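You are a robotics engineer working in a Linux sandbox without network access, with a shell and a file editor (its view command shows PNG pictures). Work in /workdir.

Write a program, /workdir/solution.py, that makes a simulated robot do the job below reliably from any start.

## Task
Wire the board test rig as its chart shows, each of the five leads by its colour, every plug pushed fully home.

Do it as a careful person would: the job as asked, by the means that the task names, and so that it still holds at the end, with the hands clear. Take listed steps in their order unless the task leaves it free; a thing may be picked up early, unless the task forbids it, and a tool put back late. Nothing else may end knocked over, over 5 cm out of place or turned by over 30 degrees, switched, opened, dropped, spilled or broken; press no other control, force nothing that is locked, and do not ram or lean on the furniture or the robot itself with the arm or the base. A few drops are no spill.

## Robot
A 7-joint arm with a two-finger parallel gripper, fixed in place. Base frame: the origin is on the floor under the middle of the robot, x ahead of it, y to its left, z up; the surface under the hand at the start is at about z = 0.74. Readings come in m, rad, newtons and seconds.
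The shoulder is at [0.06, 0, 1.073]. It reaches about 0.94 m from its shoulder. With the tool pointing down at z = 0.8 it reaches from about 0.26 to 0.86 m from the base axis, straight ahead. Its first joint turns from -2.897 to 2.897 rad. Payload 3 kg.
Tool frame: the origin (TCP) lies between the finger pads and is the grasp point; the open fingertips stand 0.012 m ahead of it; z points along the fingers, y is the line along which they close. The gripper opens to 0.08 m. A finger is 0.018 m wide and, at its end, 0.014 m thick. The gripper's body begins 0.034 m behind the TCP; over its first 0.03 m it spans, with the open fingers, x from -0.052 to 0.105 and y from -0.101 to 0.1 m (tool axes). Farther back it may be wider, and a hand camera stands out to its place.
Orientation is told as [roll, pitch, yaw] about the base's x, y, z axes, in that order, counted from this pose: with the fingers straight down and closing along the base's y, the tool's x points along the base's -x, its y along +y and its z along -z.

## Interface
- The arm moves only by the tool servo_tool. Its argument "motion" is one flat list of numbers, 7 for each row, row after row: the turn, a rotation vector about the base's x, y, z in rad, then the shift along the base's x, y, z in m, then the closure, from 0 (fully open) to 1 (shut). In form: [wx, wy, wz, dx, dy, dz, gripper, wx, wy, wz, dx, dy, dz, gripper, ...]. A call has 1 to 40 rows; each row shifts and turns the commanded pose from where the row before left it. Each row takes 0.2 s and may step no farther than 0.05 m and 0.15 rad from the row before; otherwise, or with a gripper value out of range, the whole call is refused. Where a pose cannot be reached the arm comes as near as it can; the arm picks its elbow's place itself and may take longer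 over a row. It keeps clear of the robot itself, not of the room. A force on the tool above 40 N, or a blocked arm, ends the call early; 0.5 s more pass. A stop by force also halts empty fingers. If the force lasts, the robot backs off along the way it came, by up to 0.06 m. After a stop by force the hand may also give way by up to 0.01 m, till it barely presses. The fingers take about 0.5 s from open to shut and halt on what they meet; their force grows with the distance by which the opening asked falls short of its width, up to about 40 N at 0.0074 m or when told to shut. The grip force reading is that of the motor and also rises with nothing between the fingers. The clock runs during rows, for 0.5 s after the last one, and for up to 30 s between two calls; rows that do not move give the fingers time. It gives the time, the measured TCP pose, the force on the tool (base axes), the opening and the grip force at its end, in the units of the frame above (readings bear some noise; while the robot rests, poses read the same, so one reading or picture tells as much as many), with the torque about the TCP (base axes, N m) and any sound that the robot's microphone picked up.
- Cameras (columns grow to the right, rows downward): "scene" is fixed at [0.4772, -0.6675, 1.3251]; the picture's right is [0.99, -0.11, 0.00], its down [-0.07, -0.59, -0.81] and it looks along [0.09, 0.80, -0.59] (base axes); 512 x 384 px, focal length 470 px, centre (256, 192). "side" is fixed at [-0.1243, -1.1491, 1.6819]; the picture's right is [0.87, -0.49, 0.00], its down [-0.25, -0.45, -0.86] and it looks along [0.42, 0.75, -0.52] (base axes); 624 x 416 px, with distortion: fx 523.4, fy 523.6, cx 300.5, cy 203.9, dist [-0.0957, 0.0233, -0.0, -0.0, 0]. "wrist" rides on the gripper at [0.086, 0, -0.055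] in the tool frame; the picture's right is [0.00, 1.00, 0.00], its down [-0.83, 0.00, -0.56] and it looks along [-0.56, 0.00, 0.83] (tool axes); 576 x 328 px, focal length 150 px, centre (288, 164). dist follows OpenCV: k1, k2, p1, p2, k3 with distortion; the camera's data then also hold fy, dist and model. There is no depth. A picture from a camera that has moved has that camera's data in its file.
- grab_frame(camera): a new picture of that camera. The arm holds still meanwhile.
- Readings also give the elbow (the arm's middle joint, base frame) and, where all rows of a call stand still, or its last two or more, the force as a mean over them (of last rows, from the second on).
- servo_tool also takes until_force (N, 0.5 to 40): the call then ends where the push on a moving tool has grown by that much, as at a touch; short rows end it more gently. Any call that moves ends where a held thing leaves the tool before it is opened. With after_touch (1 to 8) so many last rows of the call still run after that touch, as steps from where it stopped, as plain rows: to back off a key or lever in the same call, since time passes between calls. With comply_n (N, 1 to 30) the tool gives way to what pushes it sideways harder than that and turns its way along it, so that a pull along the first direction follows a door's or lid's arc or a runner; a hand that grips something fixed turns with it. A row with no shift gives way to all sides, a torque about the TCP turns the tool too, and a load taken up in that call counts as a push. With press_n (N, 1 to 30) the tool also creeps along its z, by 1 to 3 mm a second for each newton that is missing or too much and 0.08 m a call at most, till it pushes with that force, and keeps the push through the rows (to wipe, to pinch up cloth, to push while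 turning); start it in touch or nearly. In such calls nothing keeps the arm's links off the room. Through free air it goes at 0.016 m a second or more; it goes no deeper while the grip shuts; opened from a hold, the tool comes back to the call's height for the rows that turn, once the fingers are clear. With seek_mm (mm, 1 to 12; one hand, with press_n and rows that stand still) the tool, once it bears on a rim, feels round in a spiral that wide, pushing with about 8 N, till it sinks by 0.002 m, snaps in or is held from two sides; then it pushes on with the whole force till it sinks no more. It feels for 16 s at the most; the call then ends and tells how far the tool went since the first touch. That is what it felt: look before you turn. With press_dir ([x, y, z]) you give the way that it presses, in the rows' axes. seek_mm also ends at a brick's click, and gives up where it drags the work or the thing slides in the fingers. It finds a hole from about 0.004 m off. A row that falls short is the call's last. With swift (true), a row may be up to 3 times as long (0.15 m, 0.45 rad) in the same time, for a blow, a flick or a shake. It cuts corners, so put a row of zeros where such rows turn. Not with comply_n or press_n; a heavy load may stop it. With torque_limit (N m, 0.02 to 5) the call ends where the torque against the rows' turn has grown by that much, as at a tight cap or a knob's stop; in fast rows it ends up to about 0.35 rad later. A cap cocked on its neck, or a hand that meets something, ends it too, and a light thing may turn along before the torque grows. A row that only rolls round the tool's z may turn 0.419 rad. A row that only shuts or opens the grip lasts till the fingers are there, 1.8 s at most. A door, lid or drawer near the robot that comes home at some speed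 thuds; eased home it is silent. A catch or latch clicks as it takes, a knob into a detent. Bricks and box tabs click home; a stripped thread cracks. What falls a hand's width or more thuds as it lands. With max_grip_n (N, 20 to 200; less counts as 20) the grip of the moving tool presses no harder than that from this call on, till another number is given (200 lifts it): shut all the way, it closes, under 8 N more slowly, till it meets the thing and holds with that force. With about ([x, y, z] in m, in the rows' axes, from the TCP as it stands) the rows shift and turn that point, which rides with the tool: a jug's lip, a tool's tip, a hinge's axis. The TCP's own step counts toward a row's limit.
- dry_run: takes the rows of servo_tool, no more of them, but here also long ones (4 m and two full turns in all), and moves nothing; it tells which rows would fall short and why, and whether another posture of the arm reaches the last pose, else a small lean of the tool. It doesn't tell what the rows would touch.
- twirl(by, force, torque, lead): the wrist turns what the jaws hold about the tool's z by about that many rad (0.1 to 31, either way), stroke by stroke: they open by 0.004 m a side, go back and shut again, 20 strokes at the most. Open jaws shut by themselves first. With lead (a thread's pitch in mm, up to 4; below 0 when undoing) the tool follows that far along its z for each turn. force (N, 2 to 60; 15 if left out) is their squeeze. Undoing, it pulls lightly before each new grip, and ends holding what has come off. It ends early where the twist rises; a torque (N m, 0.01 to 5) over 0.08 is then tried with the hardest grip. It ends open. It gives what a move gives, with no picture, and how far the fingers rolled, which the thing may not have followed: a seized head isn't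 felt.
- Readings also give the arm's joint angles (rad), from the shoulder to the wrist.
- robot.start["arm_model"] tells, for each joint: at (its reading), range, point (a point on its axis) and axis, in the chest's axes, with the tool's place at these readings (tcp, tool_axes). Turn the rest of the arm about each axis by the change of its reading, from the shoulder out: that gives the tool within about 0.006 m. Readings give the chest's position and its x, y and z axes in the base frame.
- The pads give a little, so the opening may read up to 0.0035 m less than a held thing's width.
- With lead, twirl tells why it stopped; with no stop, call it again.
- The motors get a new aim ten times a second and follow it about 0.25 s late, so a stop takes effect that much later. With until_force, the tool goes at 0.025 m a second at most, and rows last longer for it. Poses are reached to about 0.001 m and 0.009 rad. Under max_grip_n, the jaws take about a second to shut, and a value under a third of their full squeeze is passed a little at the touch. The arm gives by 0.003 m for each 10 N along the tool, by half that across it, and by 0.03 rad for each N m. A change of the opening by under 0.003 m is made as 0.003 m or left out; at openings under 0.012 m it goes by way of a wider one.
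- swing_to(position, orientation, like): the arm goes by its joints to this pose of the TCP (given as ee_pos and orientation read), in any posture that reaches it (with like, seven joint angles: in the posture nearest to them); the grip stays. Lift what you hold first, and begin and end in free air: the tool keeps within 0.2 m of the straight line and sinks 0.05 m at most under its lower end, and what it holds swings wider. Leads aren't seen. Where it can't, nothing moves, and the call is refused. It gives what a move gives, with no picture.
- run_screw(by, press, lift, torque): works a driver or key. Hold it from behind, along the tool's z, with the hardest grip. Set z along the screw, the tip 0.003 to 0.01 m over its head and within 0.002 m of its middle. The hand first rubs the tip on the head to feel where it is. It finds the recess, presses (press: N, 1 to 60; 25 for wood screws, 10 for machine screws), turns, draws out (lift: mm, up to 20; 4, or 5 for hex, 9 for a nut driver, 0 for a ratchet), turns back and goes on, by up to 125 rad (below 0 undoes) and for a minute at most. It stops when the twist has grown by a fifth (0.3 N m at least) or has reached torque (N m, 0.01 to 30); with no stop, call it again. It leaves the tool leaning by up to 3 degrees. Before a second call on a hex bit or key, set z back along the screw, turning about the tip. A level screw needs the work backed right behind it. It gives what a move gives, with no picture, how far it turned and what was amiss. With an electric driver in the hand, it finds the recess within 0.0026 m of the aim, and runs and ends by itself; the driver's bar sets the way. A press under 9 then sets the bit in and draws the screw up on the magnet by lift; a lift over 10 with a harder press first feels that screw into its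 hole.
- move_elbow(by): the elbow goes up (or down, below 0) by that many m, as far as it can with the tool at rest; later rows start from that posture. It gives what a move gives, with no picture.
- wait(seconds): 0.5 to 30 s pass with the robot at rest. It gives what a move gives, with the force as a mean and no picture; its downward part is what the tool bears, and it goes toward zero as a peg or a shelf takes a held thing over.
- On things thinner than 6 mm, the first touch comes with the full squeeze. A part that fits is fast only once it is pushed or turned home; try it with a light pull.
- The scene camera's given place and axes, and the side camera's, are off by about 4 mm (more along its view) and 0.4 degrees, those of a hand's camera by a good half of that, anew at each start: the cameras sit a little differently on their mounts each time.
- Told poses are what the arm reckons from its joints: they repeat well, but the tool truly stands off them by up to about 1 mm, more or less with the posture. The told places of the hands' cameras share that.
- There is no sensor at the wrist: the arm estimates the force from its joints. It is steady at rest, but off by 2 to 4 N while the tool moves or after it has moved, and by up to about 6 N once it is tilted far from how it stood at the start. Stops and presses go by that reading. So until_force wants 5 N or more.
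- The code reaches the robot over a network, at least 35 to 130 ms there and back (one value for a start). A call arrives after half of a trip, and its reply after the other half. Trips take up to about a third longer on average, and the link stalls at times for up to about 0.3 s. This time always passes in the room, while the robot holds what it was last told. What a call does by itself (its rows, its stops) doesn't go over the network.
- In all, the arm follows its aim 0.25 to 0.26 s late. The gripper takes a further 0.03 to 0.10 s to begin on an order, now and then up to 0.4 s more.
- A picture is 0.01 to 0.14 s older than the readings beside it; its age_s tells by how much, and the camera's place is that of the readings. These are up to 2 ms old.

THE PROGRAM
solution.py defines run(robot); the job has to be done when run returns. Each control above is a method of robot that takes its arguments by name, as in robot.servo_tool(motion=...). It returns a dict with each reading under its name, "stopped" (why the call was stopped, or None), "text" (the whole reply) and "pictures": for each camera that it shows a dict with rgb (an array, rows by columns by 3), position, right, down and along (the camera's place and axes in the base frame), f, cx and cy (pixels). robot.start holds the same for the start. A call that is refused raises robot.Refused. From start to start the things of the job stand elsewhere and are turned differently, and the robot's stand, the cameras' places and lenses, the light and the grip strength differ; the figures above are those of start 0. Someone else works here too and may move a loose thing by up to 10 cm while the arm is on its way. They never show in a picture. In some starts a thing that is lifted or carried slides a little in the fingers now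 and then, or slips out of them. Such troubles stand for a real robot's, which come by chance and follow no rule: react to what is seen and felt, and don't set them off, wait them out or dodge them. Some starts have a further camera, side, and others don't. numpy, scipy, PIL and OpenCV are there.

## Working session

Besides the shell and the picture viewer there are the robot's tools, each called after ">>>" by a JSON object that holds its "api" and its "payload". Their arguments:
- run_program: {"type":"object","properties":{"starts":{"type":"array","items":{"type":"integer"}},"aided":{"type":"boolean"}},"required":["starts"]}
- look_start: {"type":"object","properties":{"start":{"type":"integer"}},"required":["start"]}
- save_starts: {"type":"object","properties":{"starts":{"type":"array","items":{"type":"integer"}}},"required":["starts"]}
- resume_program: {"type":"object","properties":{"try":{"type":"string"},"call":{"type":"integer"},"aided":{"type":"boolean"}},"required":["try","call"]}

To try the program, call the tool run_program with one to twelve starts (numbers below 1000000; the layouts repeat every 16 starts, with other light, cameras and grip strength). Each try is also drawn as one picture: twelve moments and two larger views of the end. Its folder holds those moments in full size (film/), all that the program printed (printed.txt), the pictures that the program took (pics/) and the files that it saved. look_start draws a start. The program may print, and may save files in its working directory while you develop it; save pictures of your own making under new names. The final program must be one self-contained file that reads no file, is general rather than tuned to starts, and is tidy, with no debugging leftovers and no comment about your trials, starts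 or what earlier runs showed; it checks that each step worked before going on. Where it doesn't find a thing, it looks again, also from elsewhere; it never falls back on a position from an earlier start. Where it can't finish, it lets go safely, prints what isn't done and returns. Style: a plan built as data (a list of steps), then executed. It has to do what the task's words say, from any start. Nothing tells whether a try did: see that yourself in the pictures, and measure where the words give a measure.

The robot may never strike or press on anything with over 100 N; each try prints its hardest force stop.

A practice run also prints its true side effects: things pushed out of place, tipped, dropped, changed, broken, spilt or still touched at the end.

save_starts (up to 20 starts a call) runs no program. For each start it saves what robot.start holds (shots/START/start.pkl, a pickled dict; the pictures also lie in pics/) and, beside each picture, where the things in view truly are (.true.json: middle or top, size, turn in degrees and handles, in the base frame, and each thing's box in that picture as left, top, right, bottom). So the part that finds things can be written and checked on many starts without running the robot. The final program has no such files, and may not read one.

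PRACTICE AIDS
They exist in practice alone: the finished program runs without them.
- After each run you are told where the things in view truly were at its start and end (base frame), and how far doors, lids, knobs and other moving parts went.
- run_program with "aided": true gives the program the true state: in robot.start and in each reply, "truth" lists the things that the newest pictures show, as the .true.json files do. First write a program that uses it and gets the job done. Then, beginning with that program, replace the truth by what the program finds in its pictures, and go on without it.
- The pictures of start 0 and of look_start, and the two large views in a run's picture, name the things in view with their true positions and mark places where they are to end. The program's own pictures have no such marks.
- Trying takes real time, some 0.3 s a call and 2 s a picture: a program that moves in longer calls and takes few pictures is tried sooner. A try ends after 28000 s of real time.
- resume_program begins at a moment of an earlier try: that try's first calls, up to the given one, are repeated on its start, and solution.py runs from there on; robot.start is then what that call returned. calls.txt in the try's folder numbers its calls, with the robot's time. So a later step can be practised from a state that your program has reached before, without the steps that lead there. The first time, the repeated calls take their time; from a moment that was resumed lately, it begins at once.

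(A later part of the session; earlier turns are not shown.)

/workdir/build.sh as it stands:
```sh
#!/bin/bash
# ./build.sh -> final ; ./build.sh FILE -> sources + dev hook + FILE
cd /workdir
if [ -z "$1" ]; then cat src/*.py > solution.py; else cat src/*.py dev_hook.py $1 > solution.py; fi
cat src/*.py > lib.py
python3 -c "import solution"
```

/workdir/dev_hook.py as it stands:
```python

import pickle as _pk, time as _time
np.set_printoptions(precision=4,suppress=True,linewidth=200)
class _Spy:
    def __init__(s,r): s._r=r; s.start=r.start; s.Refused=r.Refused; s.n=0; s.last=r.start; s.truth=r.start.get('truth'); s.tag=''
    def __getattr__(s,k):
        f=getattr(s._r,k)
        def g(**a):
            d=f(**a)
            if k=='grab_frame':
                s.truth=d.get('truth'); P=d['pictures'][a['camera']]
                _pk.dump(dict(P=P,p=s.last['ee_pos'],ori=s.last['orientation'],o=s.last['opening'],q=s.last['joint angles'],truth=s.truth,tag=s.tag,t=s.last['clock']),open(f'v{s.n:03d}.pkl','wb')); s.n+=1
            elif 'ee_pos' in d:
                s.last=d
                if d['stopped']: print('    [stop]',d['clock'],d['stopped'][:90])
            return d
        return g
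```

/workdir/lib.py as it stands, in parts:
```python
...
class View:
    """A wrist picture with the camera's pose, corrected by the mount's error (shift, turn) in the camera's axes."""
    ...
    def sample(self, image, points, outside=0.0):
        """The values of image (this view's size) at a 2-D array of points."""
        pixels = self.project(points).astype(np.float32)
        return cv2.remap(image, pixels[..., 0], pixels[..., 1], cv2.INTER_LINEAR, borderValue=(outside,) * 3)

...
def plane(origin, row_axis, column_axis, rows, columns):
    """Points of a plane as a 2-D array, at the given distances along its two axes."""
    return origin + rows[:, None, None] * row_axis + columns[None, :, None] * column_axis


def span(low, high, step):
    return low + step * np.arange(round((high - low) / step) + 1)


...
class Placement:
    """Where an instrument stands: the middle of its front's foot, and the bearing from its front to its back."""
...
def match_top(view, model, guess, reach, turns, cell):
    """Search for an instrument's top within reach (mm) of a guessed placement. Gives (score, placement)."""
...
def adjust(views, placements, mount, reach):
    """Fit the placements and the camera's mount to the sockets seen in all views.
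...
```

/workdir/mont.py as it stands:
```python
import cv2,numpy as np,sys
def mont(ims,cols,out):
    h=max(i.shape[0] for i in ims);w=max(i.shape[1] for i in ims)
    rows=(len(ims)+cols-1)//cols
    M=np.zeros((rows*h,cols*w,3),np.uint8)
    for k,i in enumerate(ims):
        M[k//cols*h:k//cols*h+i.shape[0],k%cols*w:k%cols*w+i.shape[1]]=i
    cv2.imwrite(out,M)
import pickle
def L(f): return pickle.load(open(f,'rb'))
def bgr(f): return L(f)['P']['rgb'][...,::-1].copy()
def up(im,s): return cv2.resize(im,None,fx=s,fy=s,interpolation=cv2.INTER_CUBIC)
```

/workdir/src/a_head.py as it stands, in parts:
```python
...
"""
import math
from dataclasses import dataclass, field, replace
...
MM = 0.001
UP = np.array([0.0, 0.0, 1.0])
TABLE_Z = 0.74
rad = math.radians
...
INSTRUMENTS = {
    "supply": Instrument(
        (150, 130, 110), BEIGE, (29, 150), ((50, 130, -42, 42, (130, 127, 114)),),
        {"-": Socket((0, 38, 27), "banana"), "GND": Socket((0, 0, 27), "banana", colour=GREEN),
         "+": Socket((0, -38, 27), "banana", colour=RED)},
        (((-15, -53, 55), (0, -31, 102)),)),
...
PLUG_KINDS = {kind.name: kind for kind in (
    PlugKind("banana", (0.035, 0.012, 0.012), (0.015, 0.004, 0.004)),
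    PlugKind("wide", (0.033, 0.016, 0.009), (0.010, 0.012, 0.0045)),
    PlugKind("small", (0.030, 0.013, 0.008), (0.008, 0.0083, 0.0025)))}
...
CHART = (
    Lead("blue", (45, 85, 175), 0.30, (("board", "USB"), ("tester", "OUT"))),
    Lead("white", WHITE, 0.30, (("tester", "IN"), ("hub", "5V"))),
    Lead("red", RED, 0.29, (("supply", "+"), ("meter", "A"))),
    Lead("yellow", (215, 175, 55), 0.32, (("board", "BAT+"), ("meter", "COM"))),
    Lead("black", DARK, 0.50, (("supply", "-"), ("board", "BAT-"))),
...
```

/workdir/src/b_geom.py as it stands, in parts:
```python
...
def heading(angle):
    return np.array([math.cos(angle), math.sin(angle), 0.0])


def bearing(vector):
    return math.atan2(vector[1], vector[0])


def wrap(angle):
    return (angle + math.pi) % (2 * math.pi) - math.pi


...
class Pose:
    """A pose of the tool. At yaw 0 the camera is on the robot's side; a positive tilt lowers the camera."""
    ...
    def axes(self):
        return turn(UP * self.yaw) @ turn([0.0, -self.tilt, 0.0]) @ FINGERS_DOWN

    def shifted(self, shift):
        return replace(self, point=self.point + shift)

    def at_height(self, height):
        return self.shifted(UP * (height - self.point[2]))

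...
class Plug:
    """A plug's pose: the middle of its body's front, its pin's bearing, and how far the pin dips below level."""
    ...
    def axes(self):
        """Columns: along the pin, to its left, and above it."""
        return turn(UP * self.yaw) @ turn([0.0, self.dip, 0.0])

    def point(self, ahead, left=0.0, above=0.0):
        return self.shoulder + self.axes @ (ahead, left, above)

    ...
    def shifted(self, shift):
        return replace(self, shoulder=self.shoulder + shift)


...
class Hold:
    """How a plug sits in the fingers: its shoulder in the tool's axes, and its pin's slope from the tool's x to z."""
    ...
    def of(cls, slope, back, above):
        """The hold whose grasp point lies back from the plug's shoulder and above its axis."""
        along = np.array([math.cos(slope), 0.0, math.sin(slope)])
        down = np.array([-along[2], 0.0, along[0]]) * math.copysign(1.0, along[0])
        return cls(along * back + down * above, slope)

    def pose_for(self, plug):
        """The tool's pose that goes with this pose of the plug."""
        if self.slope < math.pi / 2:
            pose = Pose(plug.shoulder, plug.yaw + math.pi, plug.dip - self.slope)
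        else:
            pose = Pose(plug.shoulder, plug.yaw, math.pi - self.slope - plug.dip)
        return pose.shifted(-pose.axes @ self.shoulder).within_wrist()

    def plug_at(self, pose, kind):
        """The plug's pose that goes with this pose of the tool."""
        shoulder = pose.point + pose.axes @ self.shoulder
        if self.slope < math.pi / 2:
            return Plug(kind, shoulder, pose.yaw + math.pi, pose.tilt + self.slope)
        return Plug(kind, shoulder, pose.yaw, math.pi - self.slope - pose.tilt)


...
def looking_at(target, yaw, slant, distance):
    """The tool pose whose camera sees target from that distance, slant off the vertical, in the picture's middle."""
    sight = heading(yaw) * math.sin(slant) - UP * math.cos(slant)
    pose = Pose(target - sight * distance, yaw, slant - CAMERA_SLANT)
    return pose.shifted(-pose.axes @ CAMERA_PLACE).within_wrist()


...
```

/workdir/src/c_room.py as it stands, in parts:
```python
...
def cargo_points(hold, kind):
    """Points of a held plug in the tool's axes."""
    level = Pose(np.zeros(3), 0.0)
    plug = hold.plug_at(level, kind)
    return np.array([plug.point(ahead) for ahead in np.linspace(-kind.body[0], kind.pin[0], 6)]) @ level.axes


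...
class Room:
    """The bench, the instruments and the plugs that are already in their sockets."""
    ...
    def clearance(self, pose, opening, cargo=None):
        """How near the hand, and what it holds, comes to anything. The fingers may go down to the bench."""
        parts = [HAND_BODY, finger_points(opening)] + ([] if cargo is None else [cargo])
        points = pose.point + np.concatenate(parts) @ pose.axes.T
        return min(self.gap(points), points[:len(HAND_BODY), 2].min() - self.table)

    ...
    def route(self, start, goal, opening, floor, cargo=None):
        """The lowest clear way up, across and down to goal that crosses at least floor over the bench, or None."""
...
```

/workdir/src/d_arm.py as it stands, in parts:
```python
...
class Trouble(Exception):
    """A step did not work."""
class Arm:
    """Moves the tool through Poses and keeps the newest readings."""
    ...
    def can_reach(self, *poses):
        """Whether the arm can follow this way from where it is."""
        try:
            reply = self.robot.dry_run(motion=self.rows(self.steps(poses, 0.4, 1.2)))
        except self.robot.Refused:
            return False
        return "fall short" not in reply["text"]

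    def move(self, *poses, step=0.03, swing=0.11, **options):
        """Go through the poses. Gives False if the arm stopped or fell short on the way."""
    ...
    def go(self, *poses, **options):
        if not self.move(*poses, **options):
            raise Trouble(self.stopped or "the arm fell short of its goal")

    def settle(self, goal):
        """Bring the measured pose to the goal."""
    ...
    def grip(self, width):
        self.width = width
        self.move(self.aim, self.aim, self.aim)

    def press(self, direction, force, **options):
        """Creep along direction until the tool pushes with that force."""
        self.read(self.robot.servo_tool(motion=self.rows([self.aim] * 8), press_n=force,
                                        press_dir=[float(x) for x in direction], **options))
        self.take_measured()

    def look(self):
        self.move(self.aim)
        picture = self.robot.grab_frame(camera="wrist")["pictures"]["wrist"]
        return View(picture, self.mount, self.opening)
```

```bash
cd /workdir && cat > src/e_survey.py <<'E'

# ---------------------------------------------------------------- finding the rig

def travel(arm, room, goal, floor=0.19, cargo=None, **options):
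    """Go to goal by a clear way that crosses at least floor over the bench."""
    way = room.route(arm.aim, goal, arm.width, floor, cargo)
    if way is None:
        raise Trouble("there is no clear way")
    arm.go(*way, **options)


def look_at(arm, room, target, yaw, slant, distance, floor=0.0):
    """A view of target, from farther off if the hand has no room, or None if the arm cannot get there."""
    for farther in np.arange(0.0, 0.13, 0.01):
        pose = looking_at(target, yaw, slant, distance + farther)
        if room.clearance(pose, arm.width) > 0.012:
            way = room.route(arm.aim, pose, arm.width, floor)
            if way and arm.can_reach(*way):
                arm.go(*way)
                return arm.look()
            return None
    return None


def row_from(meter):
    return {name: Placement(meter.point((*model.row_place, 0)), meter.yaw) for name, model in INSTRUMENTS.items()}


def match_from_above(arm, name, guess):
    pose = looking_at(guess.point((30, 0, 30)), guess.yaw, rad(28), 0.3)
    if not arm.can_reach(pose):
        return 0.0, guess
    arm.go(pose)
    return match_top(arm.look(), INSTRUMENTS[name], guess, 60, np.radians(np.arange(-10, 11)), 1.5)


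def find_row(arm):
    """Rough placements of all instruments, from the meter and the tester as seen from above."""
    for azimuth in (0.35, 0.0, 0.8, -0.5, 1.3):
        arm.go(Pose(heading(azimuth) * 0.6 + UP * 1.08, azimuth, rad(-15)))
        guess = Placement(heading(azimuth) * 0.65 + UP * TABLE_Z, azimuth)
        score, meter = match_top(arm.look(), INSTRUMENTS["meter"], guess, 500, np.radians(np.arange(-70, 71, 5)), 3.0)
        if score < 0.35:
            continue
        score, meter = match_from_above(arm, "meter", meter)
        if score < 0.45:
            continue
        score, tester = match_from_above(arm, "tester", row_from(meter)["tester"])
        found, usual = tester.foot - meter.foot, np.array(INSTRUMENTS["tester"].row_place) * MM
        if score > 0.45 and abs(np.linalg.norm(found) - np.linalg.norm(usual)) < 0.015:
            return row_from(Placement(meter.foot, wrap(bearing(found) - bearing(usual))))
    raise Trouble("the rig was not found")


def socket_groups():
    """For each face that takes plugs: its instrument, the middle of its sockets (mm) and the slant to see it from."""
    for name, model in INSTRUMENTS.items():
        for on_top in (True, False):
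            places = [socket.place for socket in model.sockets.values() if socket.on_top == on_top]
            if places:
                yield name, np.mean(places, axis=0), rad(34 if on_top else 62 if model.size[2] > 60 else 50)


def survey(arm):
    """Measure every instrument by its sockets, and with them the camera's mount."""
    room, views = Room(find_row(arm)), []
    wanted = set(INSTRUMENTS)
    for sides in ((-22, 22), (0, -35, 35)):
        for name, middle, slant in socket_groups():
            placement = room.placements[name]
            for side in sides if name in wanted else ():
                views.append(look_at(arm, room, placement.point(middle), placement.yaw + rad(side), slant, 0.135))
        placements = room.placements
        for reach in (9, 3):
            placements, arm.mount, counts = adjust([view for view in views if view], placements, arm.mount, reach)
        room = Room(placements)
        wanted = {name for name, count in counts.items() if count < 4}
        if not wanted:
            return room
    raise Trouble("the sockets of these were not found: " + ", ".join(sorted(wanted)))

E
cat > src/h_job.py <<'E'

# ---------------------------------------------------------------- handling plugs

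TIP_GAP = 0.0012
HOVER = 0.04
PUSH = 30


def fingertip_drop(tilt):
    """How far the fingers reach below the grasp point."""
    return 0.012 * math.cos(tilt) + 0.009 * abs(math.sin(tilt))


def hold_on(kind, slope, back, tip_gap=TIP_GAP):
    """The hold that takes a lying plug with the fingertips tip_gap over the bench."""
    tilt = slope if slope < math.pi / 2 else math.pi - slope
    return Hold.of(slope, back, fingertip_drop(tilt) + tip_gap - kind.body[2] / 2)


def working_holds(kind):
    """Holds in which a plug can be pushed home, the best first."""
    if kind.name == "banana":
        return [hold_on(kind, rad(45), back * MM) for back in (21, 25)]
    return [hold_on(kind, rad(slope), back * MM) for back in (18, 23, 14) for slope in (180, 165)]


def shifting_holds(kind):
    """Holds that serve to lay a plug elsewhere."""
    return [hold_on(kind, rad(slope), back * MM, gap)
            for gap in (TIP_GAP, 0.0045) for back in (17, 25, 9) for slope in (180, 0, 20, 160)]


def jaw_width(kind):
    return kind.body[1] + 0.009


def standing_off(seat, gap):
    """The plug drawn back from its seat until its tip is gap before the socket."""
    return seat.shifted(-seat.axes[:, 0] * (seat.kind.pin[0] + gap))


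def approach_gap(end):
    return 0.03 if INSTRUMENTS[end[0]].size[2] > 60 else 0.015


class Wiring:
    """The steps of the job."""

    def __init__(self, robot):
        self.arm = Arm(robot)
        self.room = None
        self.eyes = None

    def grasp_fits(self, plug, hold):
        pose = hold.pose_for(plug)
        return min(self.room.clearance(pose.shifted(UP * rise), jaw_width(plug.kind)) for rise in (0, HOVER)) > 0.003

    def seats_for(self, end, hold):
        """Poses for the plug in its socket that leave the hand room, the best first."""
        upright = self.room.seat(end).dip > 0
        rated = []
        for swivel in np.radians((0, 15, -15, 30, -30, 45, -45, 60, -60) if upright else (0,)):
            seat = self.room.seat(end, swivel)
            gap = min(self.room.clearance(hold.pose_for(plug), seat.kind.body[1] + 0.005)
                      for plug in (seat, standing_off(seat, 0.01)))
            if gap > 0.001:
                rated.append((min(gap, 0.006) - 0.002 * abs(swivel), seat))
        return [seat for _, seat in sorted(rated, key=lambda pair: -pair[0])]

    def plan_carry(self, start, hold, end, before=()):
        """A seat and the way to it that the arm can follow from start, which it reaches by the poses before."""
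        for seat in self.seats_for(end, hold):
            goal = hold.pose_for(standing_off(seat, approach_gap(end)))
            way = self.room.route(start, goal, seat.kind.body[1], 0.04, cargo_points(hold, seat.kind))
            if way and self.arm.can_reach(*before, *way, hold.pose_for(seat.shifted(seat.axes[:, 0] * 0.012))):
                return seat, way
        return None

    def way_to_grasp(self, plug, hold):
        grasp = hold.pose_for(plug)
        way = self.room.route(self.arm.aim, grasp.shifted(UP * HOVER), jaw_width(plug.kind), 0.17)
        return way + [grasp] if way and self.arm.can_reach(*way, grasp) else None

    def working_hold(self, plug, end):
        """A hold in which the plug can be both picked up and pushed home, or None."""
        for hold in working_holds(plug.kind):
            if self.grasp_fits(plug, hold) and self.eyes.fingers_free(plug, hold):
                way = self.way_to_grasp(plug, hold)
                if way and self.plan_carry(way[-1], hold, end, way):
                    return hold
        return None

    def pick_up(self, lead, plug, hold):
        """Grip the plug. Gives how it sits in the fingers."""
        arm, kind = self.arm, plug.kind
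        arm.width = jaw_width(kind)
        travel(arm, self.room, hold.pose_for(plug).shifted(UP * HOVER), 0.17)
        plug = self.eyes.confirm(lead, plug)
        grasp = hold.pose_for(plug)
        arm.go(grasp.shifted(UP * HOVER))
        arm.go(grasp.shifted(UP * 0.012), step=0.01)
        arm.settle(grasp.shifted(UP * 0.005))
        tips = grasp.point[2] - fingertip_drop(grasp.tilt) - self.room.table
        lying = abs(plug.dip) < rad(6) and tips < TIP_GAP + 0.002
        if lying:
            arm.move(grasp.shifted(-UP * 0.007), step=0.002, until_force=5)
            bench = arm.point[2] - fingertip_drop(grasp.tilt)
            print('    touch', round((bench - self.room.table) * 1000, 1))
            if abs(bench - self.room.table) > 0.003:
                raise Trouble("the fingertips did not come down on the bench")
            plug = plug.shifted(UP * (bench + kind.body[2] / 2 - plug.shoulder[2]))
            grasp = hold.pose_for(plug)
        arm.settle(grasp)
        arm.grip(0.0)
        print('    grip', arm.opening)
        if abs(arm.opening - (kind.body[1] - 0.001)) > 0.002:
            raise Trouble("the fingers did not close on the plug")
        return Hold(arm.axes.T @ (plug.shoulder - arm.point) * (1, 0, 1), hold.slope)

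    def let_go(self, kind, retreat):
        self.arm.grip(kind.body[1] + 0.005)
        self.arm.go(self.arm.aim.shifted(retreat * 0.03), step=0.008)
        self.arm.go(self.arm.aim.shifted(retreat * 0.03 + UP * 0.02), step=0.015)

    def parking_places(self, plug, end, anchor, lead):
        """Poses on the free bench in which the plug could be picked up for its socket, the handiest first."""
        row, socket = self.room.row, self.room.seat(end).shoulder
        rated = []
        for depth in range(-260, -90, 30):
            for left in range(-480, 250, 30):
                for swing in np.radians(np.arange(-180, 180, 30)):
                    place = Plug(plug.kind, row.point((depth, left, 0)), plug.yaw + swing)
                    place = place.shifted(place.axes[:, 0] * 0.017 + UP * plug.kind.body[2] / 2)
                    rear = place.point(-0.08)
                    if anchor and np.linalg.norm(rear - anchor.point(-0.06)) > lead.length - 0.13:
                        continue
                    cost = (np.linalg.norm(place.middle - plug.middle) + 0.5 * np.linalg.norm(place.middle - socket)
                            + 0.06 * abs(swing))
                    rated.append((cost, place))
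        return [place for _, place in sorted(rated, key=lambda pair: pair[0])]

    def lay_aside(self, lead, plug, end, anchor):
        """Put a plug that cannot be taken for its socket where it can."""
        wanted = working_holds(plug.kind)[0]
        places = (place for place in self.parking_places(plug, end, anchor, lead)
                  if self.eyes.bench_free(place, lead) and self.is_handy(place, wanted))
        places = list(itertools.islice(places, 12))
        for hold in shifting_holds(plug.kind):
            if not (self.grasp_fits(plug, hold) and self.eyes.fingers_free(plug, hold)):
                continue
            way = self.way_to_grasp(plug, hold)
            for place in places if way else ():
                goal = replace(hold.pose_for(place), yaw=way[-1].yaw + place.yaw - plug.yaw)
                carry = self.room.route(way[-1], goal.shifted(UP * 0.01), 0.012, 0.045, cargo_points(hold, plug.kind))
                if carry and self.arm.can_reach(*way, *carry, goal) and self.way_to_grasp(place, wanted):
                    print('    aside', place.middle, math.degrees(place.yaw - plug.yaw), math.degrees(hold.slope))
                    self.pick_up(lead, plug, hold)
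                    self.arm.go(*carry, step=0.015, swing=0.08)
                    self.arm.move(goal, step=0.004, until_force=6)
                    self.let_go(plug.kind, UP)
                    return
        raise Trouble("the plug lies where the fingers cannot take it")

    def is_handy(self, place, hold):
        pose = hold.pose_for(place)
        off_middle = abs(pose.yaw - bearing(pose.point) - rad(45))
        return off_middle < rad(130) and self.room.gap(pose.point + HAND_BODY @ pose.axes.T) > 0.025

    def push_home(self, seat, hold):
        arm, along = self.arm, seat.axes[:, 0]
        arm.settle(hold.pose_for(standing_off(seat, 0.003)))
        t = self.arm.robot.last['clock']
        arm.press(along, PUSH, seek_mm=4)
        short = (hold.pose_for(seat).point - arm.point) @ seat.axes
        print('    push', np.round(short * 1000, 1), arm.force, round(self.arm.robot.last['clock'] - t, 1), self.arm.robot.last['text'][:self.arm.robot.last['text'].find('clock')][:200])
        arm.move(arm.aim)
        if short[0] > 0.002:
            arm.go(hold.pose_for(standing_off(seat, 0.01)), step=0.004)
            raise Trouble("the plug did not go in")

    def connect(self, lead, end):
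        """Find the lead's plug for this socket and push it home."""
        kind = self.room.seat(end).kind
        anchor = next((self.room.seated[other] for other in lead.ends if other in self.room.seated), None)
        for _ in range(4):
            plugs = self.eyes.find(lead, kind)
            choices = ((plug, self.working_hold(plug, end)) for plug in plugs)
            plug, hold = next((choice for choice in choices if choice[1]), (plugs[0], None))
            if hold:
                break
            self.lay_aside(lead, plug, end, anchor)
        else:
            raise Trouble("the plug does not stay where it can be taken")
        hold = self.pick_up(lead, plug, hold)
        planned = self.plan_carry(self.arm.aim, hold, end)
        if not planned:
            raise Trouble("there is no way to the socket")
        seat, way = planned
        self.arm.go(*way, step=0.015, swing=0.08)
        hold = self.eyes.in_hand(lead, kind, hold)
        self.push_home(seat, hold)
        self.room.seated[end] = seat
        self.let_go(kind, -self.arm.axes[:, 2])

E
sed -i 's/^import math/import itertools\nimport math/' src/a_head.py
cat > exp.py <<'E'

def truth_plugs(truth,lead):
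    out=[]
    for t in truth:
        if t['name'].startswith(lead.name) and 'plug' in t['name']:
            kind=PLUG_KINDS['banana' if 'banana' in t['name'] else 'wide' if 'wide' in t['name'] else 'small']
            p=Plug(kind,np.array(t['centre']),rad(t['yaw']+90),rad(90-t['tilt']))
            out.append(p.shifted(p.axes[:,0]*(kind.body[0]-kind.pin[0])/2))
    return out
def say(p): return f"{p.kind.name} {np.round(p.middle,4)} yaw {math.degrees(wrap(p.yaw)):.0f} dip {math.degrees(p.dip):.0f}"
class TruthEyes:
    def __init__(s,arm,room): s.arm=arm; s.room=room; s.r=arm.robot
    def loose(s,lead,kind):
        return [p for p in truth_plugs(s.r.truth,lead) if p.kind==kind and all(np.linalg.norm(p.shoulder-q.shoulder)>0.006 for q in s.room.seated.values())]
    def find(s,lead,kind):
        s.arm.width=0.08; row=s.room.row
        c=np.mean([s.room.seat(e).shoulder for e in lead.ends],0); l=((c-row.foot)@row.axes)[1]*1000
        s.r.tag='over '+lead.name
        for dl in (-70,70): look_at(s.arm,s.room,row.point((-110,l+dl,0)),row.yaw,rad(18),0.27,0.19)
        P=s.loose(lead,kind)
        for p in P: print('    found',say(p),'rig',((p.middle-row.foot)@row.axes*1000).round(),round(math.degrees(wrap(p.yaw-row.yaw))))
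        if not P: raise Trouble('not seen')
        s.r.tag='close '+lead.name
        for dy in (-45,45): look_at(s.arm,s.room,P[0].middle,row.yaw+rad(dy),rad(30),0.19)
        return P
    def confirm(s,lead,plug):
        s.r.tag='hover '+lead.name; s.arm.look()
        p=min(s.loose(lead,plug.kind),key=lambda p:np.linalg.norm(p.middle-plug.middle))
        if np.linalg.norm(p.middle-plug.middle)>0.01: raise Trouble('moved '+say(p))
        return p
    def fingers_free(s,plug,hold): return True
    def bench_free(s,place,lead):
        return all(np.linalg.norm(p.middle-place.middle)>0.045 for l in CHART for p in truth_plugs(s.r.truth,l))
    def in_hand(s,lead,kind,hold):
        s.r.tag='hand '+lead.name; s.arm.look(); e=hold.plug_at(s.arm.pose,kind)
        p=min(s.loose(lead,kind),key=lambda p:np.linalg.norm(p.middle-e.middle))
        print('    in hand err',((p.shoulder-e.shoulder)@e.axes*1000).round(1),'ang',np.degrees(p.axes[:,0]@e.axes)[1:].round(),'open',s.arm.opening,'q',np.round(s.r.last['joint angles'],2))
        return hold
def run(robot):
    robot=_Spy(robot); w=Wiring(robot); t0=_time.time()
    w.room=survey(w.arm); w.eyes=TruthEyes(w.arm,w.room); m=w.room.row
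    _pk.dump(({n:(p.foot,p.yaw) for n,p in w.room.placements.items()},w.arm.mount),open('rig.pkl','wb'))
    print('RIG',m.foot,round(math.degrees(m.yaw),1),[(n,np.round((p.foot-m.foot)@m.axes*1000,1).tolist(),round(math.degrees(p.yaw-m.yaw),1)) for n,p in w.room.placements.items() if n!='meter'],robot.n,robot.last['clock'])
    for lead in CHART:
        for end in lead.ends:
            for k in range(2):
                print(lead.name,end,robot.last['clock'],round(_time.time()-t0))
                try:
                    w.connect(lead,end); break
                except Trouble as e:
                    print('  TROUBLE',e); w.arm.grip(0.03); w.arm.move(w.arm.aim.shifted(UP*0.1))
    w.arm.move(w.arm.aim.at_height(1.0))
    print('DONE',len(w.room.seated),robot.last['clock'],round(_time.time()-t0)); print('.'+' '*1500+'.')
E
./build.sh exp.py
```

```text
(no output)
```

>>> {"api": "run_program", "payload": {"starts": [0], "aided": true}}

```text
start 0: the program ran to its end; ended at 862 s after 720 calls; force stops 0; side effects: none; picture: runs/009_start0/film.png
truly, at the start (base frame, m): red test lead middle [0.512, 0.359, 0.743]; red banana plug middle [0.489, 0.262, 0.746], turned 179.0 degrees; red banana plug middle [0.531, 0.261, 0.746], turned 179.0 degrees; yellow test lead middle [0.467, 0.023, 0.743]; yellow banana plug middle [0.458, 0.128, 0.746], turned -7.0 degrees; yellow banana plug middle [0.5, 0.123, 0.746], turned -7.0 degrees; black test lead middle [0.59, 0.277, 0.742]; black banana plug middle [0.601, 0.125, 0.746], turned -168.0 degrees; black banana plug middle [0.642, 0.134, 0.746], turned -168.0 degrees; white usb lead middle [0.462, -0.226, 0.742]; white wide usb plug middle [0.474, -0.129, 0.744], turned -20.0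 degrees; white small usb plug middle [0.514, -0.144, 0.744], turned -20.0 degrees; blue usb lead middle [0.569, -0.185, 0.742]; blue wide usb plug middle [0.583, -0.085, 0.744], turned -20.0 degrees; blue small usb plug middle [0.622, -0.099, 0.744], turned -20.0 degrees
truly, at the end (base frame, m): red test lead middle [0.637, 0.244, 0.791]; red banana plug middle [0.684, 0.302, 0.766], turned -89.0 degrees; red banana plug middle [0.683, 0.219, 0.787], turned 92.0 degrees; yellow test lead middle [0.641, 0.092, 0.768]; yellow banana plug middle [0.691, 0.078, 0.779], turned 89.0 degrees; yellow banana plug middle [0.602, 0.197, 0.747], turned 102.0 degrees; black test lead middle [0.634, 0.208, 0.762]; black banana plug middle [0.587, 0.044, 0.746], turned 177.0 degrees; black banana plug middle [0.657, 0.081, 0.746], turned 177.0 degrees; white usb lead middle [0.588, -0.203, 0.748]; white wide usb plug middle [0.673, -0.235, 0.755], turned -90.0 degrees; white small usb plug middle [0.672, -0.157, 0.753], turned -90.0 degrees; blue usb lead middle [0.579, -0.069, 0.748]; blue wide usb plug middle [0.673, -0.113, 0.753], turned -90.0 degrees; blue small usb plug middle [0.662, -0.013, 0.753], turned -85.0 degrees
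78 dip 0 rig [-24. -55.   6.] -78
    [stop] 766.5 stopped in row 6: the force on the tool changed by as much as was asked; the commanded pos
    touch 0.7
    grip 0.0112
  TROUBLE the arm fell short of its goal
black ('board', 'BAT-') 781.2 263
    found banana [0.7053 0.055  0.8025] yaw -127 dip 60 rig [  39. -135.   63.] -127
    found banana [0.6544 0.0905 0.748 ] yaw -93 dip 0 rig [ -12. -100.    8.] -93
    aside [0.5559 0.0406 0.7456] 59.999999999999986 20.0
    grip 0.0109
    [stop] 819.6 stopped in row 3: the force on the tool changed by as much as was asked; the commanded pos
    found banana [0.5889 0.0524 0.7461] yaw -97 dip 1 rig [ -77. -138.    7.] -97
    found banana [0.6574 0.0885 0.746 ] yaw -93 dip 0 rig [  -9. -102.    6.] -93
    aside [0.5262 0.0406 0.7456] 0.0 180.0
    [stop] 857.6 stopped in row 3: the force on the tool changed by as much as was asked; the commanded pos
    touch 4.3
  TROUBLE the fingertips did not come down on the bench
DONE 7 862.0 295
.                                                                                                                                                                                                                                                                                                                                                                                                                                                                                                                                                                                                                                                                                                                                                                                                                                                                                                                                                                                                                                                                                                                                                                                                                                                                                                                                                                                                                                                          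                                                                                                  .
```

```bash
cd /workdir && grep -v "force on the tool changed" runs/009_start0/printed.txt | cut -c1-230 | head -120
```

```text
RIG [0.6658 0.1904 0.7396] 0.1 [('supply', [28.9, 150.0, -0.1], 0.0), ('board', [8.9, -159.9, -0.0], -1.3), ('tester', [18.0, -325.1, -0.3], 0.3), ('hub', [18.0, -445.2, -0.2], 0.1)] 15 58.0
blue ('board', 'USB') 58.0 17
    found small [ 0.6206 -0.1028  0.744 ] yaw 70 dip 0 rig [ -46. -293.    4.] 70
    touch 0.9
    grip 0.0122
    in hand err [0.  0.6 0.4] ang [1. 0.] open 0.0122 q [-0.53  0.7   0.47  2.06 -0.61  0.52  0.41]
    [stop] 110.4 stopped in row 8: it sank and bears again, or is held from two sides; the commanded pose i
    push [-1.3  1.1 -5.2] [-0.6 -0.5 -0.9] 12.5 
blue ('tester', 'OUT') 115.0 38
    found wide [0.6243 0.0332 0.744 ] yaw 21 dip 0 rig [ -42. -157.    4.] 21
    touch 0.7
    grip 0.0151
    in hand err [-0.4 -0.1  0.8] ang [1. 1.] open 0.0151 q [-0.66  0.72  0.45  2.   -0.58  0.55  0.19]
    [stop] 157.2 stopped in row 8: it sank and bears again, or is held from two sides; the commanded pose i
    push [-0.2  0.3  0.1] [-2.3 -1.2  0.2] 4.0 
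white ('tester', 'IN') 161.9 52
    found small [ 0.5126 -0.1478  0.744 ] yaw 70 dip 0 rig [-154. -338.    4.] 70
    touch 0.7
    grip 0.012
    in hand err [-0.8 -0.4  0.3] ang [0. 0.] open 0.012 q [-0.55  0.7   0.27  1.96 -0.36  0.52 -0.03]
    [stop] 206.3 stopped in row 8: it sank and bears again, or is held from two sides; the commanded pose i
    push [-0.2  0.3  0.1] [-3.5 -2.  -1.1] 5.2 
white ('hub', '5V') 211.6 68
    found wide [ 0.4745 -0.1068  0.744 ] yaw 108 dip 0 rig [-192. -297.    4.] 108
    touch 1.0
    grip 0.0151
    in hand err [-0.3  0.2 -0.1] ang [-0. -0.] open 0.0151 q [-0.32  0.72 -0.06  1.88  0.08  0.54 -0.44]
    [stop] 259.2 stopped in row 8: it sank and bears again, or is held from two sides; the commanded pose i
    push [ 0.2 -0.  -1. ] [-2.  -0.7 -1.5] 4.2 
red ('supply', '+') 264.5 85
    found banana [0.4891 0.2695 0.746 ] yaw -91 dip 0 rig [-177.   79.    6.] -91
    found banana [0.5311 0.2685 0.746 ] yaw -91 dip 0 rig [-135.   78.    6.] -91
    touch 0.8
    grip 0.0112
    in hand err [ 0.9 -0.2 -0.7] ang [-1. -1.] open 0.0112 q [ 0.37  0.7   0.12  1.92 -2.08  0.44 -0.74]
    [stop] 313.3 stopped in row 8: it sank and bears again, or is held from two sides; the commanded pose i
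    push [ 0.8 -0.3 -0.9] [-3.2 -1.2  2. ] 3.9 
red ('meter', 'A') 318.5 102
    found banana [0.5544 0.2291 0.7463] yaw -109 dip 2 rig [-111.   39.    7.] -109
    aside [0.4959 0.2205 0.7456] 0.0 180.0
    touch 3.7
  TROUBLE the fingertips did not come down on the bench
red ('meter', 'A') 357.2 112
    found banana [0.5557 0.228  0.7463] yaw -111 dip 2 rig [-110.   38.    7.] -111
    aside [0.496  0.2205 0.7456] 0.0 180.0
    touch 0.8
    grip 0.0112
    found banana [0.504  0.2236 0.746 ] yaw -132 dip 0 rig [-162.   33.    6.] -132
    touch 0.8
    grip 0.0112
    in hand err [ 0.  -0.7 -0.7] ang [0. 1.] open 0.0112 q [ 0.41  0.75  0.15  2.04  0.88 -0.57 -0.48]
    [stop] 453.6 stopped in row 8: it sank and bears again, or is held from two sides; the commanded pose i
    push [ 0.  -0.2 -1. ] [ 1.7 -2.8  0.8] 3.8 
yellow ('board', 'BAT+') 458.4 147
    found banana [0.4571 0.1206 0.746 ] yaw 83 dip 0 rig [-209.  -69.    6.] 83
    found banana [0.4991 0.1156 0.746 ] yaw 83 dip 0 rig [-167.  -75.    6.] 83
    touch 0.9
    grip 0.0112
    in hand err [-0.1 -0.3 -0.3] ang [-0.  0.] open 0.0112 q [ 1.28  1.14 -1.05  2.04  2.4   0.43 -1.42]
    [stop] 511.2 stopped in row 8: it sank and bears again, or is held from two sides; the commanded pose i
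    push [ 1.2 -0.9 -1.7] [ 1.7 -2.9  1.4] 3.7 
yellow ('meter', 'COM') 515.9 165
    found banana [0.5343 0.1353 0.748 ] yaw -26 dip 0 rig [-132.  -55.    8.] -26
    grip 0.0109
    in hand err [-19.8   0.3  -0.6] ang [-1. -0.] open 0.0109 q [ 0.54  0.59 -0.26  2.    1.98  0.48 -2.27]
    push [16.3  1.3  2.2] [ 1.  -0.3  6.6] 16.8 
  TROUBLE the plug did not go in
yellow ('meter', 'COM') 583.7 192
    found banana [0.6243 0.1806 0.7471] yaw -168 dip 1 rig [-42. -10.   8.] -168
    aside [0.4962 0.1897 0.7456] -59.999999999999986 180.0
    touch 6.9
  TROUBLE the fingertips did not come down on the bench
black ('supply', '-') 618.7 204
    found banana [0.5998 0.1304 0.746 ] yaw -81 dip 0 rig [-66. -60.   6.] -81
    found banana [0.6423 0.1353 0.7459] yaw -77 dip -1 rig [-24. -55.   6.] -77
    aside [0.5556 0.1606 0.7456] 29.999999999999996 180.0
    touch 0.9
    grip 0.0112
    found banana [0.5556 0.1557 0.746 ] yaw -63 dip 0 rig [-110.  -34.    6.] -63
    found banana [0.6424 0.1353 0.746 ] yaw -78 dip 0 rig [-24. -55.   6.] -78
    touch 4.3
  TROUBLE the fingertips did not come down on the bench
black ('supply', '-') 700.9 231
    found banana [0.5556 0.1557 0.746 ] yaw -63 dip 0 rig [-110.  -34.    6.] -63
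    found banana [0.6424 0.1353 0.746 ] yaw -78 dip 0 rig [-24. -55.   6.] -78
    touch 4.2
  TROUBLE the fingertips did not come down on the bench
black ('board', 'BAT-') 735.4 241
    found banana [0.5556 0.1557 0.746 ] yaw -63 dip 0 rig [-110.  -34.    6.] -63
    found banana [0.6424 0.1353 0.746 ] yaw -78 dip 0 rig [-24. -55.   6.] -78
    touch 0.7
    grip 0.0112
  TROUBLE the arm fell short of its goal
black ('board', 'BAT-') 781.2 263
    found banana [0.7053 0.055  0.8025] yaw -127 dip 60 rig [  39. -135.   63.] -127
    found banana [0.6544 0.0905 0.748 ] yaw -93 dip 0 rig [ -12. -100.    8.] -93
    aside [0.5559 0.0406 0.7456] 59.999999999999986 20.0
    grip 0.0109
    found banana [0.5889 0.0524 0.7461] yaw -97 dip 1 rig [ -77. -138.    7.] -97
    found banana [0.6574 0.0885 0.746 ] yaw -93 dip 0 rig [  -9. -102.    6.] -93
    aside [0.5262 0.0406 0.7456] 0.0 180.0
    touch 4.3
  TROUBLE the fingertips did not come down on the bench
DONE 7 862.0 295
.                                                                                                                                                                                                                                     
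```

View /workdir/runs/009_start0/film.png

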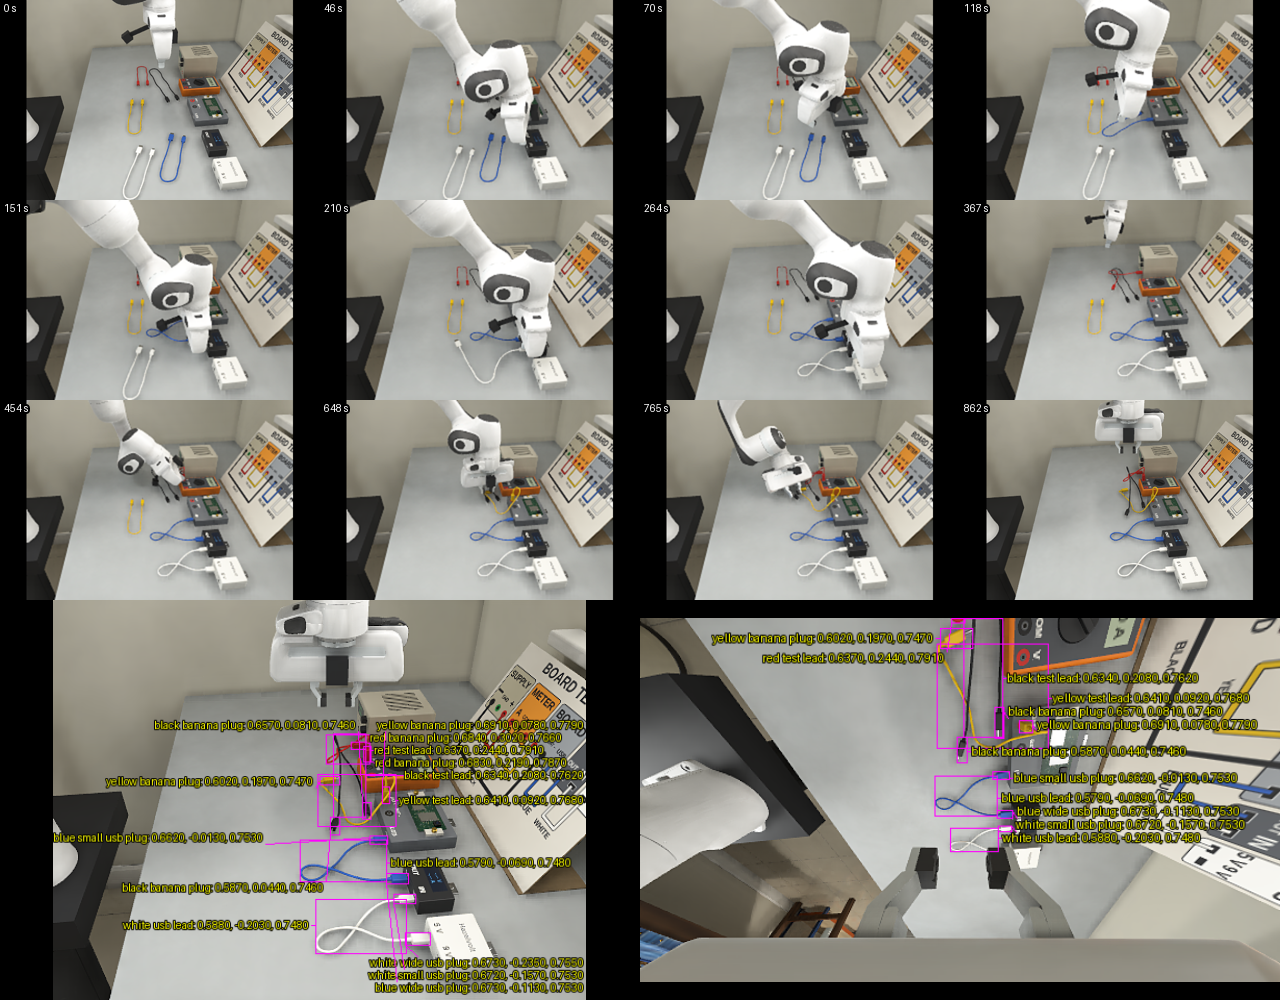

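```bash
cd /workdir && sed -n 60,100p runs/009_start0/calls.txt | cut -c1-170; cat > show.py <<'E'
import sys,glob
from tools import *
# show.py RUN list | show.py RUN scale cols n1 n2 ...
run=sys.argv[1]
if sys.argv[2]=='list':
    last=None
    for f in sorted(glob.glob(f'runs/{run}/v*.pkl')):
        d=L(f)
        if d['tag']!=last: print(f[-7:-4],d['tag'],round(d['t']),end=' | ')
        last=d['tag']
else:
    sc=float(sys.argv[2]); ims=[]
    for k in sys.argv[4:]:
        im=bgr(f'runs/{run}/v{int(k):03d}.pkl')
        if sc>1: 
            w=int(288/sc);h=int(150/sc); im=im[max(0,150-h):150+h,288-w:288+w]; im=up(im,sc)
        else: im=im[:290].copy()
        cv2.putText(im,k,(3,18),0,0.6,(0,255,0),2); ims.append(im)
    mont(ims,int(sys.argv[3]),'v/m.png')
E
python3 show.py 009_start0 list
```

```text
60 58.6 s dry_run
61 62.0 s servo_tool
62 62.8 s servo_tool
63 62.9 s grab_frame
64 62.9 s dry_run
65 65.3 s servo_tool
66 66.1 s servo_tool
67 66.1 s grab_frame
68 66.2 s dry_run
69 69.6 s servo_tool
70 70.3 s servo_tool
71 70.4 s grab_frame
72 70.5 s dry_run
73 74.8 s servo_tool
74 75.6 s servo_tool
75 75.7 s grab_frame
76 75.8 s dry_run
77 75.8 s dry_run
78 79.2 s servo_tool
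79 80.0 s servo_tool
80 80.0 s grab_frame
81 80.8 s servo_tool
82 82.0 s servo_tool
83 82.8 s servo_tool
84 83.5 s servo_tool
85 84.3 s servo_tool
86 85.0 s servo_tool
87 86.6 s servo_tool
88 87.4 s servo_tool
89 88.8 s servo_tool
90 88.8 s dry_run
91 93.8 s servo_tool
92 94.5 s servo_tool
93 94.6 s grab_frame
94 95.6 s servo_tool
95 96.3 s servo_tool
96 97.1 s servo_tool
97 97.9 s servo_tool
98 110.4 s servo_tool
99 111.1 s servo_tool
100 112.3 s servo_tool
000  3 | 015 over blue 63 | 017 close blue 70 | 019 hover blue 80 | 020 hand blue 94 | 021 over blue 119 | 023 close blue 126 | 025 hover blue 136 | 026 hand blue 151 | 027 over white 166 | 029 close white 173 | 031 hover white 183 | 032 hand white 198 | 033 over white 215 | 035 close white 223 | 037 hover white 234 | 038 hand white 252 | 039 over red 270 | 041 close red 278 | 043 hover red 288 | 044 hand red 306 | 045 over red 327 | 047 close red 334 | 049 hover red 348 | 050 over red 364 | 052 close red 371 | 054 hover red 385 | 055 over red 410 | 057 close red 418 | 059 hover red 428 | 060 hand red 446 | 061 over yellow 463 | 063 close yellow 471 | 065 hover yellow 484 | 066 hand yellow 504 | 067 over yellow 520 | 069 close yellow 528 | 071 hover yellow 540 | 072 hand yellow 559 | 073 over yellow 588 | 075 close yellow 596 | 077 hover yellow 610 | 078 over black 628 | 080 close black 635 | 082 hover black 648 | 083 over black 673 | 085 close black 680 | 087 hover black 692 | 088 over black 708 | 090 close black 715 | 092 hover black 727 | 093 over black 742 | 095 close black 750 | 097 hover black 761 | 098 over black 786 | 100 close black 793 | 102 hover black 803 | 103 over black 830 | 105 close black 838 | 107 hover black 851 | 
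```

```bash
cd /workdir && python3 show.py 009_start0 2.2 2 20 26 6 7 66 72 71 70
```

```text
(no output)
```

View /workdir/v/m.png

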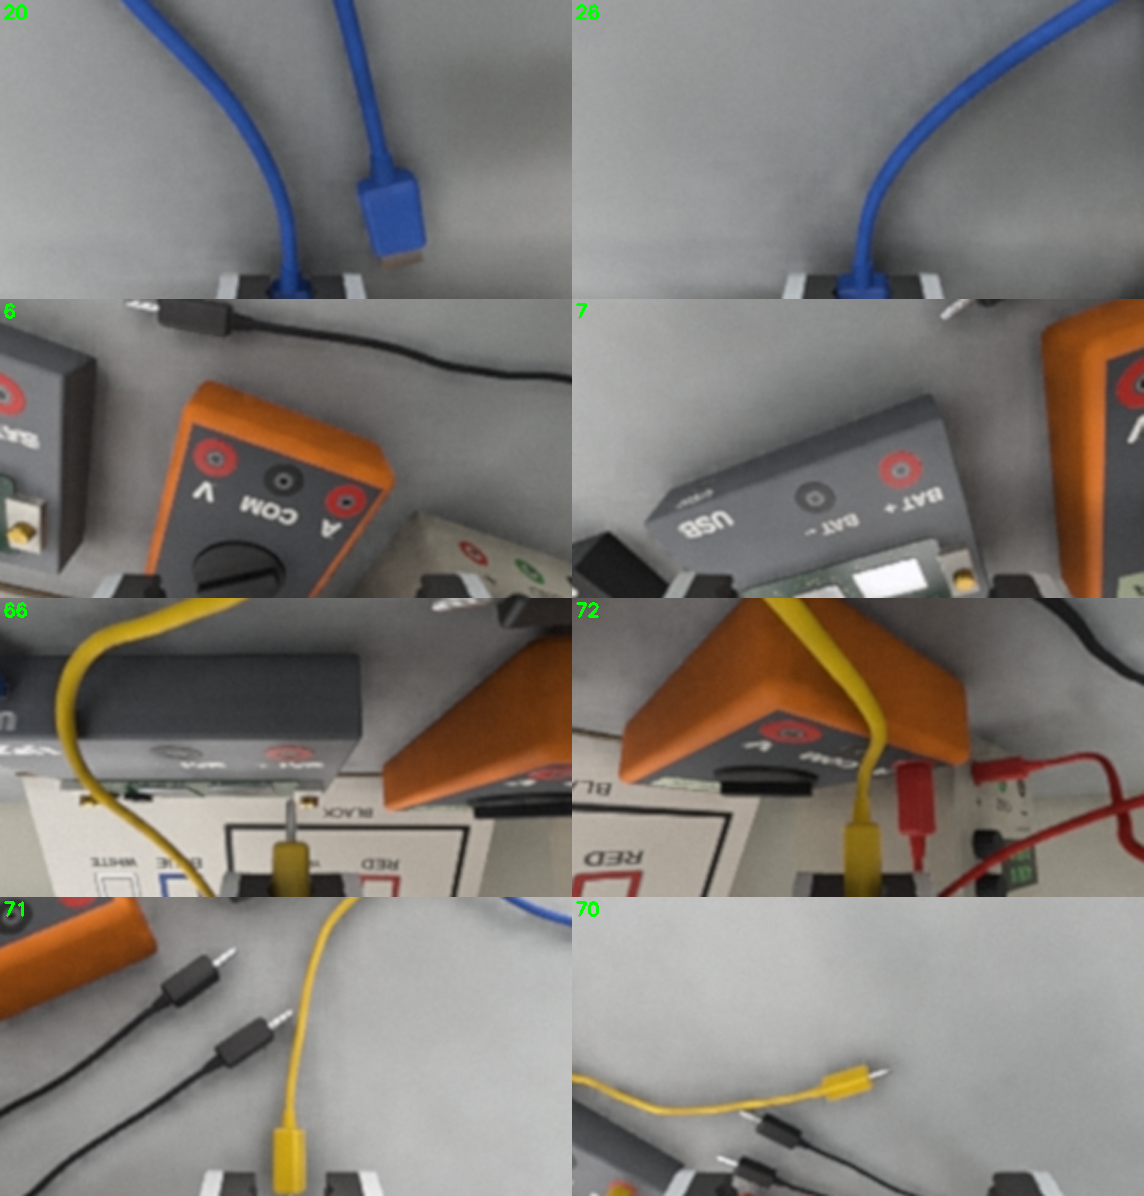

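```bash
cd /workdir && cat > dev.py <<'E'
from tools import *
import lib, glob, math
from lib import *
def rig(run):
    pl,mount=L(f'runs/{run}/rig.pkl'); return Room({n:Placement(*p) for n,p in pl.items()}),mount
def view(run,k,mount):
    d=L(f'runs/{run}/v{k:03d}.pkl'); v=View(d['P'],mount,d['o']); v.d=d; return v
def u8(rgb): return np.clip(rgb,0,255).astype(np.uint8)[...,::-1].copy()
E
cat > t.py <<'E'
from dev import *
room,mount=rig('009_start0'); print(mount)
ims=[]
for k,n in ((9,'board'),(10,'board'),(11,'tester'),(12,'tester'),(13,'hub'),(14,'hub'),(20,'board'),(26,'tester')):
    v=view('009_start0',k,mount); p=room.placements[n]
    c=-42 if n=='board' else 0
    pts=plane(p.point((0,c,0)),UP,-p.axes[:,1],span(32,0,-0.15)*MM,span(-40,40,0.15)*MM)
    im=u8(v.sample(v.rgb,pts))
    for s in INSTRUMENTS[n].sockets.values():
        if not s.on_top: cv2.drawMarker(im,(int((40-(s.place[1]-c))/0.15),int((32-s.place[2])/0.15)),(0,255,0),0,20,1)
    ims.append(im)
for k in (20,26,44,60):
    ims.append(up(bgr(f'runs/009_start0/v{k:03d}.pkl')[185:256,199:377],3))
mont(ims,2,'v/m.png')
E
python3 t.py
```

```text
[-0.0007 -0.0002 -0.001  -0.0002  0.0043  0.0003]
```

View /workdir/v/m.png

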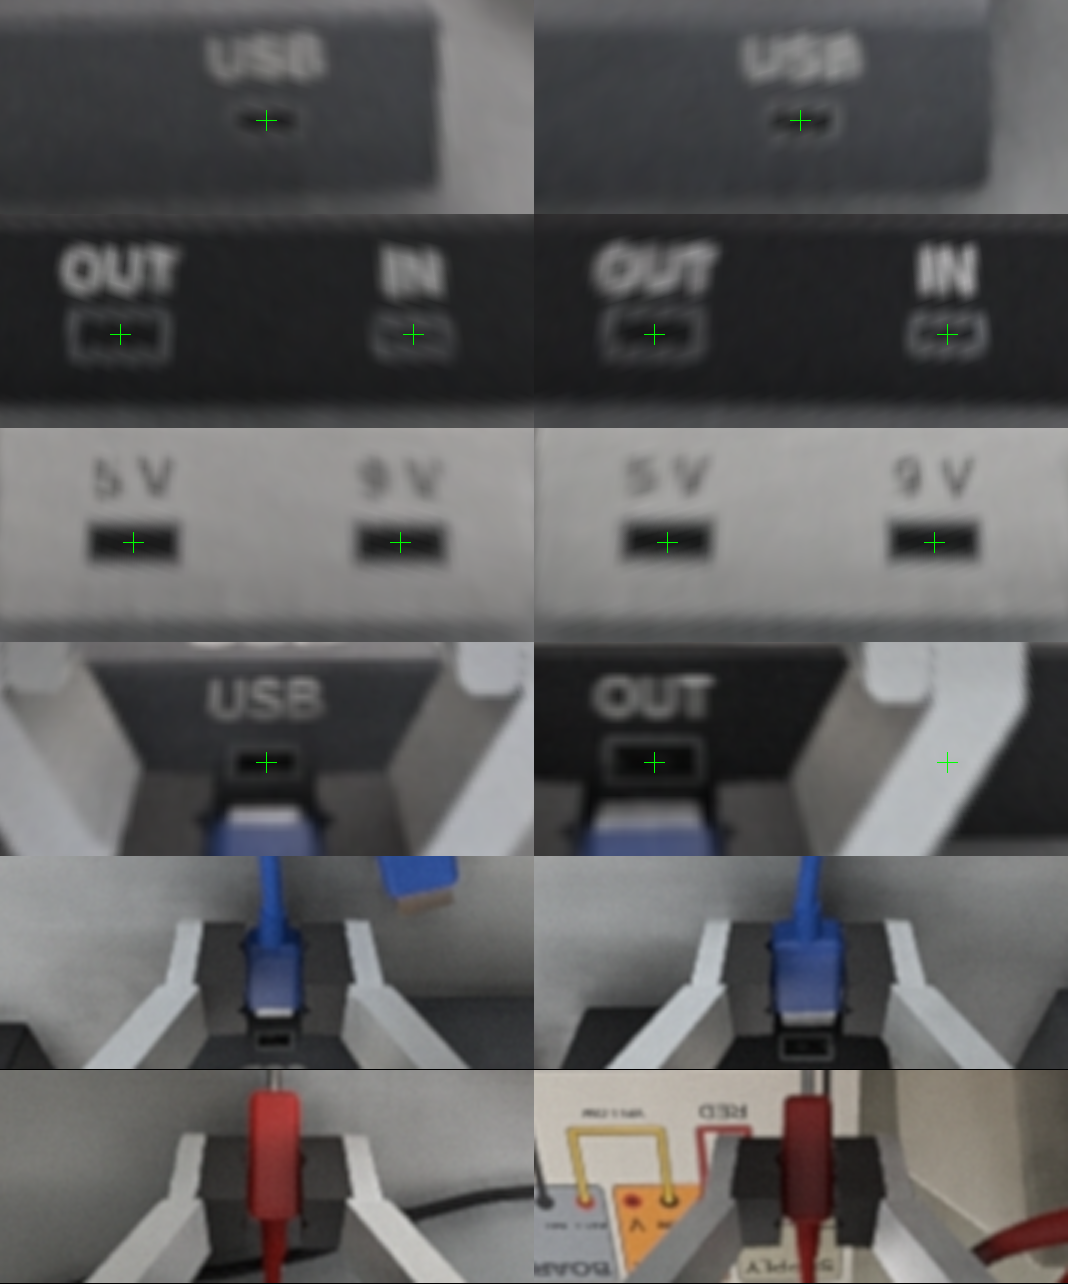

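```bash
cd /workdir && cp exp.py exp_truth.py && cat > exp.py <<'E'

def run(robot):
    robot=_Spy(robot); arm=Arm(robot); arm.width=0.0
    p0=arm.point.copy(); print(p0,arm.aim)
    for k in range(22):
        arm.move(arm.aim.shifted(np.array([0.001,0,0])))
        print(k,((arm.point-p0)*1000).round(1),arm.force,robot.last['moment'],arm.opening)
        if arm.force[0]<-32: break
    arm.look(); print([ (t['centre'],t['yaw'],t['tilt']) for t in robot.truth if t['name'].startswith('blue small')])
    arm.grip(0.02); arm.move(arm.aim.shifted(UP*0.04))
    arm.look(); print([ (t['centre'],t['yaw'],t['tilt']) for t in robot.truth if t['name'].startswith('blue small')])
E
./build.sh exp.py
```

```text
(no output)
```

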